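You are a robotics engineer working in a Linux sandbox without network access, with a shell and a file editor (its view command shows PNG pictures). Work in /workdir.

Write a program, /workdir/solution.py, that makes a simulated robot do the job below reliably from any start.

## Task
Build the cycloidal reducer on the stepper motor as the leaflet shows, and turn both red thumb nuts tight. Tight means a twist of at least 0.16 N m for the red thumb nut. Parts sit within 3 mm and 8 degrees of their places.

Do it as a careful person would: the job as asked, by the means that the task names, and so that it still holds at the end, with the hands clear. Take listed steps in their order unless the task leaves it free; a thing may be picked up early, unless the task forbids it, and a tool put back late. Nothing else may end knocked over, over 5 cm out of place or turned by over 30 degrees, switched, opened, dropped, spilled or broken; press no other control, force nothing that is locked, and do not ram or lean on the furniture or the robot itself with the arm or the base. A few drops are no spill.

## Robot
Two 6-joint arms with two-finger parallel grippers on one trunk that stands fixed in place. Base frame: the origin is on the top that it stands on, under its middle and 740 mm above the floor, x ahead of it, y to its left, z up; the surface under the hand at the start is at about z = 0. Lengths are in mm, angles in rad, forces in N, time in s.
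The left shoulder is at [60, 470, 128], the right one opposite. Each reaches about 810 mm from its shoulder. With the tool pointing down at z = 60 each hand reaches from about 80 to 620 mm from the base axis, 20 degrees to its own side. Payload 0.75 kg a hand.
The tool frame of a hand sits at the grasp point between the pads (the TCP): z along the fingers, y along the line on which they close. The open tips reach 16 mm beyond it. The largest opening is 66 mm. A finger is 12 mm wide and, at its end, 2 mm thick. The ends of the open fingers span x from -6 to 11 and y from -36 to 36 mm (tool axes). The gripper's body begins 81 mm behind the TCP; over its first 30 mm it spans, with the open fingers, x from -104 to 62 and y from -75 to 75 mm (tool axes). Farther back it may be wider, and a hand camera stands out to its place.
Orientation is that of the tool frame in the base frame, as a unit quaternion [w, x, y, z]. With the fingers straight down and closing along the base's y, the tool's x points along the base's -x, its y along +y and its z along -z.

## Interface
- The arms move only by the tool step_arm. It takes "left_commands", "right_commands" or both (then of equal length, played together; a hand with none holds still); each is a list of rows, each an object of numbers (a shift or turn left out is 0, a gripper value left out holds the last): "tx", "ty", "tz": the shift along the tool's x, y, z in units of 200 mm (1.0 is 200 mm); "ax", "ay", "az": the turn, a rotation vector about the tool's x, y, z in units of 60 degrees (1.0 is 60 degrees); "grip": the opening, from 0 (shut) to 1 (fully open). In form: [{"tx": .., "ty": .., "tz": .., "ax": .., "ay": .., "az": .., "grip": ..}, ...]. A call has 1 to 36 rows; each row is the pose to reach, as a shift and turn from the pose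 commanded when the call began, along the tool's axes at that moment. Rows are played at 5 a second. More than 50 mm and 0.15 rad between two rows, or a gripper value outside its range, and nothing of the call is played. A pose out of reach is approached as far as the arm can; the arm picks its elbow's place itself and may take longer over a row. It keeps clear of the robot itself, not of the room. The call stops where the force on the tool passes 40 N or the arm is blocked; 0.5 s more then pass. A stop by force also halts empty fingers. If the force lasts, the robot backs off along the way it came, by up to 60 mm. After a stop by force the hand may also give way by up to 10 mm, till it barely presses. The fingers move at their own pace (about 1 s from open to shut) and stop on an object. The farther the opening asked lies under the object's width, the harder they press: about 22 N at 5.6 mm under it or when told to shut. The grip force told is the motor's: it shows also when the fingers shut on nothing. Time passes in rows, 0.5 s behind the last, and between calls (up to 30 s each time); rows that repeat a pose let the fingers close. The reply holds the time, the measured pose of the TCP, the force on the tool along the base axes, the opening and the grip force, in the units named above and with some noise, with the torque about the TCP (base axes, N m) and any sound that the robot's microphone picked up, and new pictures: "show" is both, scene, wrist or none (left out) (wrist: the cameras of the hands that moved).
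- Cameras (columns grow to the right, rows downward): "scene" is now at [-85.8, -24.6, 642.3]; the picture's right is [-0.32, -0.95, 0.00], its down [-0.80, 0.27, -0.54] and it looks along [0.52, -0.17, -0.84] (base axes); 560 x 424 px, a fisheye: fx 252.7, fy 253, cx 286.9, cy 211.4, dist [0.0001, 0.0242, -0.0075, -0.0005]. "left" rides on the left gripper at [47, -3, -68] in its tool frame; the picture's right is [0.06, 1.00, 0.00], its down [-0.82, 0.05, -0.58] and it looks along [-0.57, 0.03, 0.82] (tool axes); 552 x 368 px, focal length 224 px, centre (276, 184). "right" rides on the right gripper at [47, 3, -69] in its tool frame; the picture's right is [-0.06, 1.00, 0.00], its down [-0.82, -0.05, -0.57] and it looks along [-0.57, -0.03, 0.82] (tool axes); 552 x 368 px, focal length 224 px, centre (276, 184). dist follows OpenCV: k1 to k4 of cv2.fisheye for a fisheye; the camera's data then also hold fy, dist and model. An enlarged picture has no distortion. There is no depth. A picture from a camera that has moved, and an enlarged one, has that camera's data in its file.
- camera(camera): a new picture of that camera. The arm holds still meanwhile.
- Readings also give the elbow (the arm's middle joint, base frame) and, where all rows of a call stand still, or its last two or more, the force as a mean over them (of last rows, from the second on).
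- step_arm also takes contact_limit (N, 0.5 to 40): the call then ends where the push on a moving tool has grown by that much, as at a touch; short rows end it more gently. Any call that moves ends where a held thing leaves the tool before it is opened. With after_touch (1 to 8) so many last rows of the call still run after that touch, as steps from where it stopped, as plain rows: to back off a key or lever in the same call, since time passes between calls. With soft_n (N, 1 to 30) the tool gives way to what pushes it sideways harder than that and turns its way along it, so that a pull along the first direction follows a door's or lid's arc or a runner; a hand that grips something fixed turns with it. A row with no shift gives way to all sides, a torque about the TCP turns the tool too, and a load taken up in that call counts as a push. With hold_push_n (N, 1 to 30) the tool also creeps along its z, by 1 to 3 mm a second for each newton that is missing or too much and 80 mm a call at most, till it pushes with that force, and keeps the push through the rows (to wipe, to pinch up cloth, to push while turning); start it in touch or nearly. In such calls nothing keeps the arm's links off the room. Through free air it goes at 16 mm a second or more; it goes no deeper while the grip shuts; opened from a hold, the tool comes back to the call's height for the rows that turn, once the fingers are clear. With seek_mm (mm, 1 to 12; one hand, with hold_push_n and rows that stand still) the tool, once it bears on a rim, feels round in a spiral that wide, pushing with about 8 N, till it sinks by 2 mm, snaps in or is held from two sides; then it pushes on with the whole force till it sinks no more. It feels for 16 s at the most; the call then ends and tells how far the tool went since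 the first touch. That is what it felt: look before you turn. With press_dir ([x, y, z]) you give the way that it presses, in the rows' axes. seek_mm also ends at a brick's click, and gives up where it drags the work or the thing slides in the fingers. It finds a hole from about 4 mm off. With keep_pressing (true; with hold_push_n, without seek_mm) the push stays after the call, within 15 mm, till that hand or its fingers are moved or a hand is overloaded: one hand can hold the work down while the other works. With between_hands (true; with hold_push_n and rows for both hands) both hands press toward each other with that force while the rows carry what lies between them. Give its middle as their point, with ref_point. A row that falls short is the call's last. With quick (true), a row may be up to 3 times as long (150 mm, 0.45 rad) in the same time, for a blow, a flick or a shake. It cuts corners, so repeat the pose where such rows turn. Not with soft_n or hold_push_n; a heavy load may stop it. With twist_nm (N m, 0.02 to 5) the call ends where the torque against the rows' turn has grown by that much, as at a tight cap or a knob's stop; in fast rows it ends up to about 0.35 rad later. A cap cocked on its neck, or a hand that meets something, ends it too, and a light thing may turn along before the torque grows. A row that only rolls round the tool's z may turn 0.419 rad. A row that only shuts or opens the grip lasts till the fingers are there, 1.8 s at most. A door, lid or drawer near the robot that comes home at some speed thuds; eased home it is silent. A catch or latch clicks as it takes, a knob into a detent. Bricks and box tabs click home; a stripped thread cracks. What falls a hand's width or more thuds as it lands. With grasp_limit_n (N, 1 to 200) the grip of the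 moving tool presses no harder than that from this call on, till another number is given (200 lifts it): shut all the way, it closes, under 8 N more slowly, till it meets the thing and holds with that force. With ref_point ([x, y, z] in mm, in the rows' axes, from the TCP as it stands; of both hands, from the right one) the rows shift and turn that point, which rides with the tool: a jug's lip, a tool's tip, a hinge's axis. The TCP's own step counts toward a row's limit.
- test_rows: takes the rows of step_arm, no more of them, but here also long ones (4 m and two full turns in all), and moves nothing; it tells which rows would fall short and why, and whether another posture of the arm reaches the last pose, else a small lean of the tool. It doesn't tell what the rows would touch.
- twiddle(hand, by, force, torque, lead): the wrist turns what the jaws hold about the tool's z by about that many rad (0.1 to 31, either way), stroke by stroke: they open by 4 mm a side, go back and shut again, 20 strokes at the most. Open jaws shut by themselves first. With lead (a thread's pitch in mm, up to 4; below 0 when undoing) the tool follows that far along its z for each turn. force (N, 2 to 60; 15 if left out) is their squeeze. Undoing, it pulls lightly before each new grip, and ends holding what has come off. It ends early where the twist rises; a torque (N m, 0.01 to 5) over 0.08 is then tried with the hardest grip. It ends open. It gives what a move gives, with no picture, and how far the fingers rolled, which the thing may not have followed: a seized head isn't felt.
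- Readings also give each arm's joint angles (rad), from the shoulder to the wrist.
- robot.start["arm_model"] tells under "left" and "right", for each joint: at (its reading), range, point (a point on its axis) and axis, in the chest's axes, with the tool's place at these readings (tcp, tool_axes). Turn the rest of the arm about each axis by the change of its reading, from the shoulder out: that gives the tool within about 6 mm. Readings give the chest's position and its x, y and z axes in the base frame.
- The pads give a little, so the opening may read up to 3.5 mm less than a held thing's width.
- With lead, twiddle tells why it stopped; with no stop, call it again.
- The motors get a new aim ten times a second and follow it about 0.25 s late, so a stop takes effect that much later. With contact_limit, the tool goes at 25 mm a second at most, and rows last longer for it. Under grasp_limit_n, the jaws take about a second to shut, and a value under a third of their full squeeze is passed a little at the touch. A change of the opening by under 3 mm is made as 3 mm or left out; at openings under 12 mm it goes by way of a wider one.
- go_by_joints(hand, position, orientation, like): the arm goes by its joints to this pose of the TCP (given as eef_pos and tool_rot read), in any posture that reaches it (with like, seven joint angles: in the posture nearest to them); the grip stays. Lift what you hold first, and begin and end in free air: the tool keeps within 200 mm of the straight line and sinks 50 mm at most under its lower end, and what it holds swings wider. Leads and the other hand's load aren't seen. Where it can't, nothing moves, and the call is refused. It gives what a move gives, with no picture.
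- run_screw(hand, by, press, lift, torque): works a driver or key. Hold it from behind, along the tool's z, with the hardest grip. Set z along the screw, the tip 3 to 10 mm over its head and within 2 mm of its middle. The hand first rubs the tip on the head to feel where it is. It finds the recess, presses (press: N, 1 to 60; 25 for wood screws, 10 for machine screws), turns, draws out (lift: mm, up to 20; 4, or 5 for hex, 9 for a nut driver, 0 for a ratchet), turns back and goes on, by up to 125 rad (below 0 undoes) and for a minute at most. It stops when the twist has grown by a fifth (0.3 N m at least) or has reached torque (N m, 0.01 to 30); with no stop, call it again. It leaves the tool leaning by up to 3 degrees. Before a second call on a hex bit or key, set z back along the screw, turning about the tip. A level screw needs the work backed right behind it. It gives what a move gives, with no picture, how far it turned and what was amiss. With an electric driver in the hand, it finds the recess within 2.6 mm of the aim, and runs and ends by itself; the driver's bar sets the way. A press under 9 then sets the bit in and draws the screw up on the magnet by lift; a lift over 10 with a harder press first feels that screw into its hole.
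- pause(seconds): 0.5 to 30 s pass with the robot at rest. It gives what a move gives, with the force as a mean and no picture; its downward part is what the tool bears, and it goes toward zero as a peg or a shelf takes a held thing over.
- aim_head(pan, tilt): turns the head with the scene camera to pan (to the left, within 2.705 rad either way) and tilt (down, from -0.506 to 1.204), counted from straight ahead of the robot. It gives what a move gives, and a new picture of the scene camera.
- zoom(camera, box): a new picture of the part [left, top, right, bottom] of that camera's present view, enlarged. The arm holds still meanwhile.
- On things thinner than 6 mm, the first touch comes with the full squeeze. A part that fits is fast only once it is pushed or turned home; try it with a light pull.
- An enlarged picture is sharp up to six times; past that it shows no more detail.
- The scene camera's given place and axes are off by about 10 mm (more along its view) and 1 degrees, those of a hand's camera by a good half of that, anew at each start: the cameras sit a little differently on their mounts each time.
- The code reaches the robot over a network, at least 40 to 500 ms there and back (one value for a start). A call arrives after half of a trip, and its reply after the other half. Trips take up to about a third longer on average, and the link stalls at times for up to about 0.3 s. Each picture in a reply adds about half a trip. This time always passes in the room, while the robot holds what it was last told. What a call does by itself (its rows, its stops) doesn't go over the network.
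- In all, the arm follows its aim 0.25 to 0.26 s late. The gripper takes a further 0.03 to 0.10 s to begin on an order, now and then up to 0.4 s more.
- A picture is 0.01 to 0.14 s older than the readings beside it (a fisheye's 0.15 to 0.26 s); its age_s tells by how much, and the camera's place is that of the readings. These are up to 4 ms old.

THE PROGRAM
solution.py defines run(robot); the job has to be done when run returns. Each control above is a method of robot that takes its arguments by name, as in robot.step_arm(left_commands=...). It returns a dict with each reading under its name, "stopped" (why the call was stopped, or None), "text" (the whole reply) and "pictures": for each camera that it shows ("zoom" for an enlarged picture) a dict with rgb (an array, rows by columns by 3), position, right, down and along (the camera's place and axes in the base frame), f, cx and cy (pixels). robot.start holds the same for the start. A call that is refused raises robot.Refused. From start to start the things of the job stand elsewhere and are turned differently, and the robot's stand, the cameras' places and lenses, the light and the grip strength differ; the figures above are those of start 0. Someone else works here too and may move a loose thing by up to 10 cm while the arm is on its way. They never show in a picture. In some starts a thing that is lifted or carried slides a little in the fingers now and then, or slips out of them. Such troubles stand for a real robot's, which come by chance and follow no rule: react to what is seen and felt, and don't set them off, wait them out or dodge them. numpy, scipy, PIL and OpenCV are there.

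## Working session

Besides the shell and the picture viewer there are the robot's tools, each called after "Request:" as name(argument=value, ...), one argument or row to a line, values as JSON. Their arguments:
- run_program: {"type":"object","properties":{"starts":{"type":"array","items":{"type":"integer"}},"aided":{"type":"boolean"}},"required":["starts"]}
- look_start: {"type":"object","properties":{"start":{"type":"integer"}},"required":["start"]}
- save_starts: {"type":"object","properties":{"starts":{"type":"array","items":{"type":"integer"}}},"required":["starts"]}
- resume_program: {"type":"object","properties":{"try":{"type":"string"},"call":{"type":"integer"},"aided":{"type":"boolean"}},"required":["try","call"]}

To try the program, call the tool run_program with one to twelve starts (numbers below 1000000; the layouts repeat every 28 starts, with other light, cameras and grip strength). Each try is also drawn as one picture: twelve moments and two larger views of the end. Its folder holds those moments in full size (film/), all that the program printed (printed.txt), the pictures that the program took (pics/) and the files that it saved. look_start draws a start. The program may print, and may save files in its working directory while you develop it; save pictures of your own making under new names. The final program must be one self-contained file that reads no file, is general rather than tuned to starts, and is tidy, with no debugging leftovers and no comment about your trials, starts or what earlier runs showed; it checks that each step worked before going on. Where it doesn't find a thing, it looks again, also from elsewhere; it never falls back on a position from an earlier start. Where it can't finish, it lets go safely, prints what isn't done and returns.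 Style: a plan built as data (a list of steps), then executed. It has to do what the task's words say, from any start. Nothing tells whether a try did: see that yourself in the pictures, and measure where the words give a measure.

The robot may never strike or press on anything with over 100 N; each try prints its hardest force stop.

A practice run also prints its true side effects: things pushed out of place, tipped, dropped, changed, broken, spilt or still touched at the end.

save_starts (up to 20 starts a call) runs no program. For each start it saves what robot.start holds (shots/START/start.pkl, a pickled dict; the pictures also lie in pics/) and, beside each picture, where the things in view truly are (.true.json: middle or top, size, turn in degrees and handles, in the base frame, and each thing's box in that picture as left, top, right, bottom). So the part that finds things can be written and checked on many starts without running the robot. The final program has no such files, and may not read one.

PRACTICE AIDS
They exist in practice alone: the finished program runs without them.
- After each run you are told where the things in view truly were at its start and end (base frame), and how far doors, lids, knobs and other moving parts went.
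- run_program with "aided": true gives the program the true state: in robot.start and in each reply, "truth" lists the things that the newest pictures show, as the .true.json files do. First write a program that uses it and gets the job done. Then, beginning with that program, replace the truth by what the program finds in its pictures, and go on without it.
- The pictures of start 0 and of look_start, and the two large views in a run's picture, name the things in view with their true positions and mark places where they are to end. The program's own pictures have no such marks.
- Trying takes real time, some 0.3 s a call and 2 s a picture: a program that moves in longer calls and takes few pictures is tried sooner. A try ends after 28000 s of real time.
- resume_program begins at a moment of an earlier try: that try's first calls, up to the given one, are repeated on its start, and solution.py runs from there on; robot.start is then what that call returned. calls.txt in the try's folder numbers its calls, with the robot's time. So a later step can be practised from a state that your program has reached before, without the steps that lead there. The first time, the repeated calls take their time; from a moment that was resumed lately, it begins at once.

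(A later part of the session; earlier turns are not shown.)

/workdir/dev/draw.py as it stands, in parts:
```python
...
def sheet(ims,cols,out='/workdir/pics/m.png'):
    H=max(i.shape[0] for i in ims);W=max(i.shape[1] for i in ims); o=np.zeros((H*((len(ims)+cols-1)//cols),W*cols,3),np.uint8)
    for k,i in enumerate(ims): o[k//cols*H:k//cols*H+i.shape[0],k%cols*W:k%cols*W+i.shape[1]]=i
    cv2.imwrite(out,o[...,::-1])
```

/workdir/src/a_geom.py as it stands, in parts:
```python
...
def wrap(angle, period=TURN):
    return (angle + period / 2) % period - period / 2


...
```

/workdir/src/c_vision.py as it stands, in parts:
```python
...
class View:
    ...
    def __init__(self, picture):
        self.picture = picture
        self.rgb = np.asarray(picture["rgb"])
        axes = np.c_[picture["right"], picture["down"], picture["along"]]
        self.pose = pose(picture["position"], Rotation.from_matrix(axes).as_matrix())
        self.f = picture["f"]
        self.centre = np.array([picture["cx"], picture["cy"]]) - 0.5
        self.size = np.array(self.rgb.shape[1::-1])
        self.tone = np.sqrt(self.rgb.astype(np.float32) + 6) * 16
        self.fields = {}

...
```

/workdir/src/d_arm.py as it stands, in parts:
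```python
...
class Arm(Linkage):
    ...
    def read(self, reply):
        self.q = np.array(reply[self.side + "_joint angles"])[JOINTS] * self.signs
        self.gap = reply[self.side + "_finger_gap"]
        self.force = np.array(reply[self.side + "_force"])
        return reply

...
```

```bash
cd /workdir; for f in dev/lib.py dev/head.py dev/x4.py dev/t11.py dev/t12b.py dev/t13.py; do echo "## $f"; cat $f; done; ls shots runs; cat shots/0/pics/000_scene.true.json | head -c 2500
```

```text
## dev/lib.py
import glob,pickle,sys,json,time
for _f in sorted(glob.glob('/workdir/src/*.py')): exec(compile(open(_f).read(),_f,'exec'))
np.set_printoptions(precision=2,suppress=True,linewidth=200)
exec(open('/workdir/dev/draw.py').read())
def loadpic(path):
    d=json.load(open(path[:-4]+'.json')); d['rgb']=cv2.imread(path)[...,::-1].copy(); return d
## dev/head.py

import pickle, time
np.set_printoptions(precision=2,suppress=True,linewidth=200)
LOG=[]
class Spy:
    def __init__(s,robot):
        s._r=robot; s.start=robot.start; s.Refused=robot.Refused; s.n=0; LOG.append(('start',{},robot.start))
    def __getattr__(s,name):
        def call(**kw):
            r=getattr(s._r,name)(**kw); s.n+=1; LOG.append((name,kw,{k:v for k,v in r.items() if k!='pictures'}))
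            for p in r.get('pictures',{}).values(): p['call']=s.n
            if r.get('stopped'): print('   [%d] %s STOPPED: %s'%(s.n,name,r['stopped']))
            return r
        return call
## dev/x4.py
def run(robot):
    robot=Spy(robot); A={s:Arm(robot,s) for s in ('left','right')}; out=[]
    for s,sg in (('left',1),('right',-1)):
        a=A[s]; a.jump(a.posture(downward((290,sg*410,270),0))[0])
    r=robot.aim_head(pan=0.0,tilt=1.05); v=View(r['pictures']['scene']); C=inv(v.pose)
    out.append(dict(tag='scene',pic=r['pictures']['scene'],truth=r.get('truth')))
    for x,y,h in ((260,170,230),(260,-190,230),(480,0,330),(300,-30,130)):
        px=v.project(carry(C,grid((x-h,x+h),(y-h,y+h),[0]))); c=v.project(carry(C,(x,y,0))); d=np.ptp(px,axis=0).max()/2
        box=[int(c[0]-d),int(c[1]-d),int(c[0]+d),int(c[1]+d)]
        r=robot.zoom(camera='scene',box=box); out.append(dict(tag='tile',pic=r['pictures']['zoom'],box=box,truth=r.get('truth')))
    g=grid(span(60,3),span(80,3),[0])
    m=g[v.scan(MOTOR,C@pose((305,-30,62)),g@C[:3,:3].T,blur=1.0).argmax(),:2]+(305,-30); print(m)
    for s,sg in (('left',1),('right',-1)):
        a=A[s]; u=unit(m-a.shoulder[:2]); b=np.arctan2(u[1],u[0])
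        def pic(tag):
            r=robot.camera(camera=s); out.append(dict(side=s,tag=tag,q=a.q.copy(),pic=r['pictures'][s],m=m,gap=a.gap,truth=r.get('truth')))
        pic('park')
        for yaw,z,back,lean in ((0,200,0,0),(1.4,180,30,0),(-1.4,180,30,0),(2.6,170,20,0),(0,200,150,.45),(0,160,0,0)):
            d=np.array([np.cos(b+yaw),np.sin(b+yaw)])
            T=downward((*(m-u*back+d*(0 if lean else 15)),z),b+yaw)@pose(turn=(0,-lean,0))
            a.follow([a.posture(T)[0]]); pic('motor')
        a.follow([a.posture(downward((290,sg*410,270),0))[0]]); print(s,a.friction.T*1e3)
    pickle.dump((out,LOG),open('log.pkl','wb'))
## dev/t11.py
exec(open('/workdir/dev/lib.py').read())
FLOOR=np.diag(np.square([.5,.5,.5,.003,.003,.003]))
data=[]
for r in sorted(glob.glob('runs/01[01]_*')):
    out,LOG=pickle.load(open(r+'/log.pkl','rb'))
    v=View(out[4]['pic']); m=out[5]['m']; f=v.search(MOTOR,inv(v.pose)@pose((*m,62)),far=(12,12,20),spread=(10,10,10,.02,.02,.1)); M=v.pose@f.T
    print(r,'scene motor %.2f'%f.share,M[:3,3],np.degrees(rotvec(M)))
    M=pose((*M[:2,3],62),(0,0,heading(M)))
    for side in ('left','right'):
        L=Linkage(LOG[0][2],side); first=True; fits=[]
        for o in out[5:]:
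            if o['side']!=side: continue
            v=View(o['pic']); q=o['q']
            if o['tag']=='park':
                ff=v.search(fingertips(o['gap']),inv(L.mount()),far=(22,22,26),spread=(9,9,9,.012,.012,.012),tries=6)
                L.learn(lambda e:vector(inv(ff.T)@inv(L.mount(e))),4*ff.covariance+FLOOR/4); continue
            bl=[(h,inv(L.mount()),2) for h in finger_hulls(o['gap'])]
            T0=inv(L.tool(q)@L.mount())@M
            f=v.search(MOTOR,T0,bl,far=(35,35,25) if first else (10,10,10),tries=5 if first else 3); first=False
            pre=vector(inv(f.T)@T0)
            left=L.learn(lambda e:vector(inv(f.T)@inv(L.tool(q,e)@L.mount(e))@M),6*f.covariance+FLOOR)
            fits.append((q,f))
            if r.endswith('start0'): print('  ',side,'%.2f %d'%(f.share,f.hits),'pre',pre[:3],np.degrees(pre[3:]))
        res=np.array([vector(inv(f.T)@inv(L.tool(q)@L.mount())@M) for q,f in fits])
        e=L.errors; print(' ',side,'fing %.2f'%ff.share,'min share %.2f'%min(f.share for q,f in fits),'rms',np.sqrt((res**2).mean(0))*[1,1,1,57,57,57],'shift',e[:3],'off',np.degrees(e[3:12]).round(1),'fingmiss',vector(inv(ff.T)@inv(L.mount()))[:3])
        data.append((r,side,LOG[0][2],M,ff,fits))
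pickle.dump([(r,s,{k:v for k,v in st.items()},M,(ff.T,ff.covariance),[(q,f.T,f.covariance) for q,f in fits]) for r,s,st,M,ff,fits in data],open('dev/calib.pkl','wb'))
## dev/t12b.py
exec(open('/workdir/dev/lib.py').read())
from scipy.optimize import least_squares
D=pickle.load(open('dev/calib.pkl','rb')); FLOOR=np.diag(np.square([.3,.3,.3,.002,.002,.002]))
S={'roller':ROLLER,'lobed disc':DISC,'output flange':FLANGE,'red thumb nut':NUT,'cover':COVER}
RAY={}
Z={k:[] for k in S}; col={k:[] for k in S}
for r,side,st,M,(FT,FC),fits in D:
    L=Linkage(st,side); sg=np.sqrt(np.diag(L.doubt))
    def res(x):
        e=x[:18]; o=[e/sg,np.linalg.solve(np.linalg.cholesky(4*FC+FLOOR/4),vector(inv(FT)@inv(L.mount(e))@pose((x[18],0,0))))]
        for q,T,C in fits: o.append(np.linalg.solve(np.linalg.cholesky(6*C+FLOOR),vector(inv(T)@inv(L.tool(q,e)@L.mount(e))@M)))
        return np.concatenate(o)
    s=least_squares(res,np.zeros(19),x_scale=np.r_[sg,1]); L.errors=s.x[:18]; 0 and print(r,side,'tip dx %.2f'%s.x[18],'cost %.0f'%s.cost,'sag',np.degrees(s.x[9:12]))
    out,LOG=pickle.load(open(r+'/log.pkl','rb'))
    M0=pose((min((280,330),key=lambda x:abs(x-M[0,3]+5)),min((-80,-30,20),key=lambda y:abs(y-M[1,3])),62))
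    for o in out[5:]:
        if o['side']!=side or o['tag']!='motor': continue
        v=View(o['pic']); E=L.tool(o['q'])@L.mount(); bl=[(h,inv(L.mount()),2) for h in finger_hulls(o['gap'])]+[(MOTOR,inv(E)@M,1)]
        for t in o['truth']:
            if t['name'] not in S: continue
            W=M@inv(M0)@pose((*t['centre'][:2],0),(0,0,np.radians(t['yaw'])+(np.pi/2 if t['name']=='cover' else 0))); T0=inv(E)@W
            px=v.project(T0[:3,3])
            if not v.shows(px,30) or T0[2,3]>330: continue
            f=v.search(S[t['name']],T0,bl,far=(4,4,4),turns=np.arange(0,1.04,.1) if t['name']=='lobed disc' else (0,),spread=(5,5,8,.004,.004,.1))
            if f.share>.6 and f.hits>40:
                mid=(0,0,{'roller':9,'lobed disc':11,'output flange':28,'red thumb nut':9,'cover':8}[t['name']]); RAY.setdefault((r,side,t['name'],tuple(t['centre'])),[]).append((E[:3,3],carry(E@f.T,mid),mid[2]))
                d=inv(W)@E@f.T; Z[t['name']].append((*(E@f.T)[:3,3]-W[:3,3],np.sqrt(f.covariance[2,2]),f.share,np.degrees(heading(d))))
for k,z in Z.items():
    z=np.array(z); print(k,len(z),'median',np.median(z,0),'std',z.std(0))

R={k:[] for k in S}
for k,rays in RAY.items():
    if len(rays)<3: continue
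    A=np.zeros((3,3)); b=np.zeros(3)
    for c,p,h in rays: u=unit(p-c); P=np.eye(3)-np.outer(u,u); A+=P; b+=P@c
    X=np.linalg.solve(A,b); sz=np.sqrt(np.linalg.inv(A)[2,2])
    if sz<2.5: R[k[2]].append((X[2]-h,sz,np.mean([np.linalg.norm(p-c)/np.linalg.norm(X-c) for c,p,h in rays])))
for k,z in R.items():
    if z: z=np.array(z); print(k,len(z),'z',z[:,0].round(1),'median',np.median(z[:,0]).round(2),'depth ratio %.4f'%np.median(z[:,2]))
## dev/t13.py
exec(open('/workdir/dev/lib.py').read())
ims=[]
for r in ('runs/010_start0','runs/011_start9'):
    out,LOG=pickle.load(open(r+'/log.pkl','rb'))
    v=View(out[4]['pic']); m=out[5]['m']; f=v.search(MOTOR,inv(v.pose)@pose((*m,62)),far=(12,12,20),spread=(10,10,10,.02,.02,.1))
    M0=pose((280,-30 if 'start0' in r else 20,62)); fix=M0@inv(f.T)@inv(v.pose)
    v=View(out[3]['pic']); E=fix@v.pose
    t=[t for o in out for t in (o['truth'] or []) if t['name']=='leaflet' and abs(t['centre'][1])<200] or [dict(centre=(552,-62),yaw=-85) if 'start0' in r else dict(centre=(566,53),yaw=-89)]; t=t[0]
    for lean in (.35,.47):
        Lf=pose((*t['centre'][:2],0),(0,0,np.radians(t['yaw']+90)))@pose((-96.5,0,0),(0,lean,0))
        g=grid(np.arange(320,-20,-.7),np.arange(240,-240,-.7)); P=np.c_[0*g[:,0],g[:,1],g[:,0]]
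        im=cv2.remap(v.rgb,v.project(carry(inv(E)@Lf,P)).reshape(486,686,2).astype(np.float32),None,cv2.INTER_CUBIC)
        for y in (-210,0,210): im[::4,int((240-y)/.7)]=(255,0,0)
        for z in (0,100,200,297): im[int((320-z)/.7),::4]=(255,0,0)
        ims.append(im)
sheet(ims,2)
runs:
002_start5
003_start5
004_start5
005_start0
005_start5
006_start2
006_start3
006_start8
007_start2
008_start2
008_start3
009_start0
009_start1
009_start11
009_start13
009_start2
009_start3
009_start4
009_start5
009_start7
009_start9
010_start0
011_start1
011_start11
011_start5
011_start9

shots:
0
1
10
11
12
13
2
3
4
5
6
7
8
9
{"time_s": 0.0, "things": [{"name": "roller", "centre": [329.0, 176.0, 8.0], "size": [13.0, 13.0, 16.0], "yaw": 151.0, "tilt": 0, "foot_top_z": [0.0, 16.0]}, {"name": "roller", "centre": [283.0, 72.0, 8.0], "size": [13.0, 13.0, 16.0], "yaw": 23.0, "tilt": 0, "foot_top_z": [0.0, 16.0]}, {"name": "roller", "centre": [364.0, 90.0, 8.0], "size": [13.0, 13.0, 16.0], "yaw": 71.0, "tilt": 0, "foot_top_z": [0.0, 16.0]}, {"name": "roller", "centre": [337.0, -112.0, 8.0], "size": [13.0, 13.0, 16.0], "yaw": 73.0, "tilt": 0, "foot_top_z": [0.0, 16.0]}, {"name": "roller", "centre": [410.0, 33.0, 8.0], "size": [13.0, 13.0, 16.0], "yaw": 39.0, "tilt": 0, "foot_top_z": [0.0, 16.0]}, {"name": "lobed disc", "centre": [247.0, 147.0, 10.0], "size": [61.0, 68.0, 20.0], "yaw": -15.0, "tilt": 0, "foot_top_z": [0.0, 20.0], "box": [183, 247, 206, 268]}, {"name": "output flange", "centre": [298.0, -179.0, 24.0], "size": [54.0, 54.0, 47.0], "yaw": 145.0, "tilt": 0, "foot_top_z": [0.0, 47.0], "box": [284, 202, 302, 220]}, {"name": "cover", "centre": [233.0, -335.0, 8.0], "size": [134.0, 94.0, 16.0], "yaw": -25.0, "tilt": 0, "foot_top_z": [0.0, 16.0], "box": [332, 201, 363, 235]}, {"name":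 "red thumb nut", "centre": [88.0, -300.0, 7.0], "size": [22.0, 22.0, 13.0], "yaw": -45.0, "tilt": 0, "foot_top_z": [0.0, 13.0], "box": [355, 254, 363, 263]}, {"name": "red thumb nut", "centre": [390.0, -154.0, 7.0], "size": [22.0, 22.0, 13.0], "yaw": 1.0, "tilt": 0, "foot_top_z": [0.0, 13.0]}, {"name": "leaflet", "centre": [552.0, -62.0, 133.0], "size": [420.0, 193.0, 265.0], "yaw": -85.0, "tilt": 0, "foot_top_z": [0.0, 265.0], "box": [162, 83, 303, 206]}, {"name": "brass thumb nut", "centre": [265.0, 325.0, 7.0], "size": [22.0, 22.0, 13.0], "yaw": 90.0, "tilt": 0, "foot_top_z": [0.0, 13.0], "box": [137, 263, 145, 271]}, {"name": "brass thumb nut", "centre": [205.0, 325.0, 7.0], "size": [22.0, 22.0, 13.0], "yaw": 90.0, "tilt": 0, "foot_top_z": [0.0, 13.0], "box": [138, 281, 146, 290]}, {"name": "toothed rack", "centre": [271.0, 425.0, 16.0], "size": [83.0, 41.0, 32.0], "yaw": 86.0, "tilt": 0, "foot_top_z": [0.0, 32.0], "box": [104, 262, 127, 278]}, {"name": "cover plate", "centre": [355.0, 425.0, 9.0], "size": [52.0, 114.0, 17.0], "yaw": -2.0, "tilt": 0, "foot_top_z": [0.0, 17.0], "box": [100, 239, 131, 263]}, {"name": "toothed rack", "centre": [195.0, 424.0, 16.0], "size": [83.0, 41.0, 32.0], "yaw": -87.0, "tilt": 0, "foot_top_z": [0.0, 32.0], "box": [101, 290, 129, 309]}]}
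```

View /workdir/start0/pics/000_scene.png

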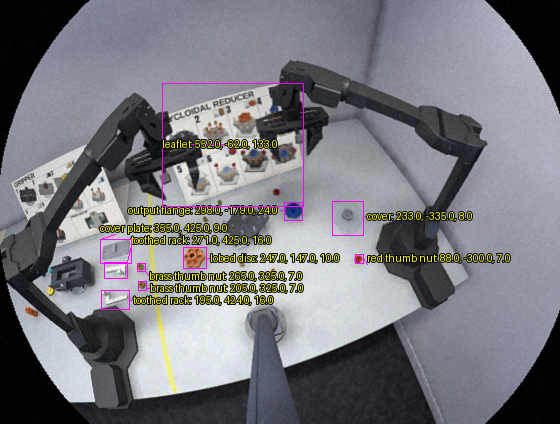

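```bash
cd /workdir; cat dev/draw.py; cat > dev/t14.py <<'E'
exec(open('/workdir/dev/lib.py').read())
ims=[]
for r in ('runs/010_start0','runs/011_start1','runs/011_start9'):
    out,LOG=pickle.load(open(r+'/log.pkl','rb'))
    ims+= [o['pic']['rgb'] for o in out[1:3]]
sheet(ims,2)
E
python3 dev/t14.py; python3 - <<'E'
import json,glob
for s in range(14):
    th={}
    for f in glob.glob('/workdir/shots/%d/pics/*.true.json'%s):
        for t in json.load(open(f))['things']: th[(t['name'],tuple(t['centre'][:2]))]=t
    print(s,' '.join('%s(%d,%d)'%({'roller':'r','lobed disc':'D','output flange':'F','cover':'C','red thumb nut':'n','leaflet':'L'}[n],*c) for n,c in sorted(th) if n in('roller','lobed disc','output flange','cover','red thumb nut','leaflet')))
E
```

```text
def overlay(view,items,sc=1.5,gain=1.3):
    im=cv2.resize(np.clip(view.rgb.astype(float)*gain,0,255).astype(np.uint8),None,fx=sc,fy=sc,interpolation=cv2.INTER_CUBIC)
    for k,(shape,T,bl) in enumerate(items):
        for p in view.outline(shape,T,bl)[1]:
            if abs(p).max()<5000: cv2.circle(im,tuple(np.round((p+.5)*sc*16-8).astype(int).tolist()),11,[(0,255,0),(255,0,255),(0,255,255),(255,255,0)][k%4],-1,cv2.LINE_AA,4)
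    return im
def sheet(ims,cols,out='/workdir/pics/m.png'):
    H=max(i.shape[0] for i in ims);W=max(i.shape[1] for i in ims); o=np.zeros((H*((len(ims)+cols-1)//cols),W*cols,3),np.uint8)
    for k,i in enumerate(ims): o[k//cols*H:k//cols*H+i.shape[0],k%cols*W:k%cols*W+i.shape[1]]=i
    cv2.imwrite(out,o[...,::-1])
0 C(233,-335) L(552,-62) D(247,147) F(298,-179) n(88,-300) n(390,-154) r(283,72) r(329,176) r(337,-112) r(364,90) r(410,33)
1 C(265,-256) L(567,36) D(207,243) F(332,113) n(245,59) n(452,-272) r(229,129) r(286,-74) r(331,264) r(397,61) r(411,-5) r(468,295)
2 C(302,-280) L(544,590) L(548,-13) D(307,85) F(178,12) n(286,-141) n(332,-142) r(329,208) r(376,70)
3 C(341,-201) L(543,640) L(566,38) D(392,203) F(296,199) n(171,-196) n(217,-168) r(305,136) r(416,-82)
4 C(398,-158) L(611,-36) D(427,-14) F(438,121) n(154,-26) n(262,-25) r(190,192) r(222,-40) r(302,143) r(404,188)
5 C(277,-299) L(593,540) D(434,-202) F(68,-251) n(154,-55) n(342,19) r(242,-97) r(268,-178) r(300,38) r(402,115) r(429,174)
6 C(308,-356) L(577,-52) D(401,177) F(105,-37) n(76,-206) n(243,43) r(247,6) r(305,145) r(373,-83) r(374,325) r(391,91) r(427,-56)
7 C(374,-245) L(609,-80) D(342,184) F(227,-62) n(62,-133) n(244,-240) r(206,19) r(239,52) r(267,162) r(281,90) r(305,270) r(408,-17)
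8 C(334,-153) L(557,-19) D(187,181) F(151,-155) n(202,-249) n(424,-39) r(285,217) r(400,119) r(403,162)
9 C(369,-215) L(566,53) D(181,-66) F(80,-216) n(173,2) n(297,-326) r(315,164) r(323,280) r(392,150) r(398,-7)
10 C(373,-112) L(568,52) D(300,121) F(152,-42) n(286,-349) n(393,-24) r(223,223) r(228,186) r(286,298) r(390,54) r(403,144) r(423,38)
11 C(361,-180) L(601,-61) D(420,194) F(434,9) n(431,-67) r(237,174) r(244,121) r(293,87) r(326,225) r(434,-126)
12 C(212,-281) L(562,83) D(360,251) F(387,-88) n(177,-159) n(243,-68) r(291,214) r(303,159) r(364,104) r(377,144) r(434,-19)
13 C(368,-189) L(545,-49) D(283,214) F(263,-291) n(120,-286) n(123,34) r(152,197) r(389,82) r(402,-70) r(417,193)
```

View /workdir/pics/m.png

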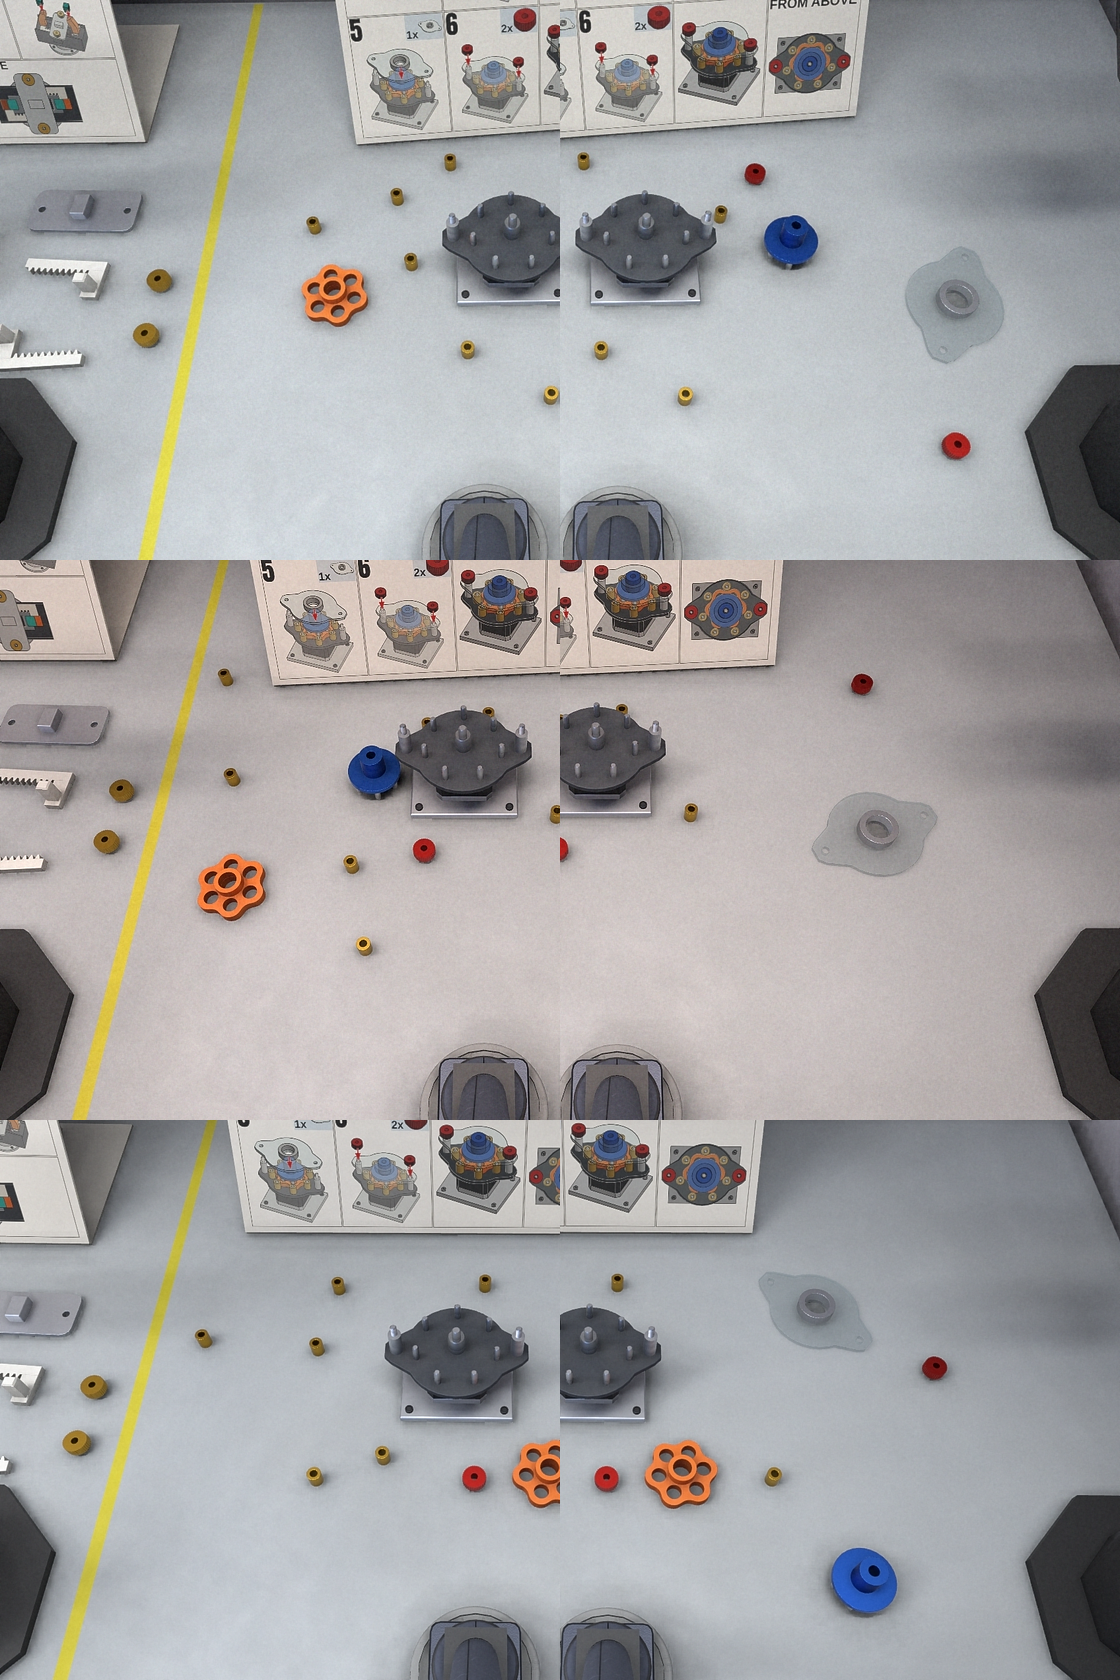

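```bash
cd /workdir; sed -i 's/self.tone = np.sqrt(self.rgb.astype(np.float32) + 6) \* 16/self.tone = self.rgb.astype(np.float32)/' src/c_vision.py; cat > dev/t15.py <<'E'
exec(open('/workdir/dev/lib.py').read())
ims=[];H=[]
for r in sorted(glob.glob('runs/01[01]_*')):
    out,LOG=pickle.load(open(r+'/log.pkl','rb'))
    for o in out[1:3]+out[5:]:
        rgb=cv2.GaussianBlur(o['pic']['rgb'].astype(np.float32),(0,0),1)
        px=rgb.reshape(-1,3); g=px.sum(1); w=np.median(px[(g>np.percentile(g,50))],0)
        hsv=cv2.cvtColor(rgb/w,cv2.COLOR_RGB2HSV)
        m=((hsv[...,1]>.5)&(hsv[...,2]>.12)).astype(np.uint8)
        n,lab,st,c=cv2.connectedComponentsWithStats(m)
        for k in range(1,n):
            if st[k,4]>25:
                h=wrap(hsv[lab==k][:,0]-90,360)+90; H.append((np.median(h),*np.percentile(h,[10,90]),np.median(hsv[lab==k][:,1]),np.median(hsv[lab==k][:,2]),st[k,4],'side' in o))
        if r.endswith('start1') and len(ims)<9 and 'side' in o: ims.append((o['pic']['rgb']*np.where(m[...,None],1,.45)).astype(np.uint8))
H=np.array(H)
for lo in range(-20,260,4):
    s=H[(H[:,0]>=lo)&(H[:,0]<lo+4)]
    if len(s): print(lo,len(s),np.median(s[:,1:],0))
sheet(ims,3)
E
python3 dev/t15.py
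```

```text
-4 51 [-1.38  0.38  0.63  0.63 79.    1.  ]
0 205 [-0.02  1.56  0.63  0.66 91.    1.  ]
4 1 [-1.33 11.    0.62  0.86 27.    1.  ]
12 13 [12.88 16.19  0.6   0.66 39.    1.  ]
16 46 [ 16.88  20.64   0.71   0.84 814.5    1.  ]
20 72 [ 17.77  28.29   0.57   0.66 101.     1.  ]
24 7 [ 17.81  36.29   0.57   0.59 148.     1.  ]
28 1 [18.06 36.47  0.57  0.57 66.    0.  ]
32 5 [29.84 37.24  0.57  0.51 44.    1.  ]
36 130 [ 37.08  40.83   0.67   0.6  132.     1.  ]
40 224 [38.35 41.99  0.66  0.61 98.5   1.  ]
44 16 [42.69 47.22  0.67  0.83 87.    1.  ]
48 2 [ 46.71  50.72   0.6    1.33 200.     1.  ]
52 62 [ 53.23  54.33   0.56   1.09 198.     1.  ]
168 4 [170.58 172.22   0.59   0.57  49.     0.  ]
172 4 [173.24 175.53   0.59   0.56  44.     0.  ]
176 13 [176.59 179.01   0.66   0.48 102.     1.  ]
212 2 [213.81 217.25   0.67   1.21 322.     1.  ]
216 6 [ 218.91  222.74    0.76    0.95 2321.      1.  ]
220 94 [221.18 223.9    0.58   0.58 221.     1.  ]
224 10 [223.39 225.51   0.56   0.55 107.5    1.  ]
```

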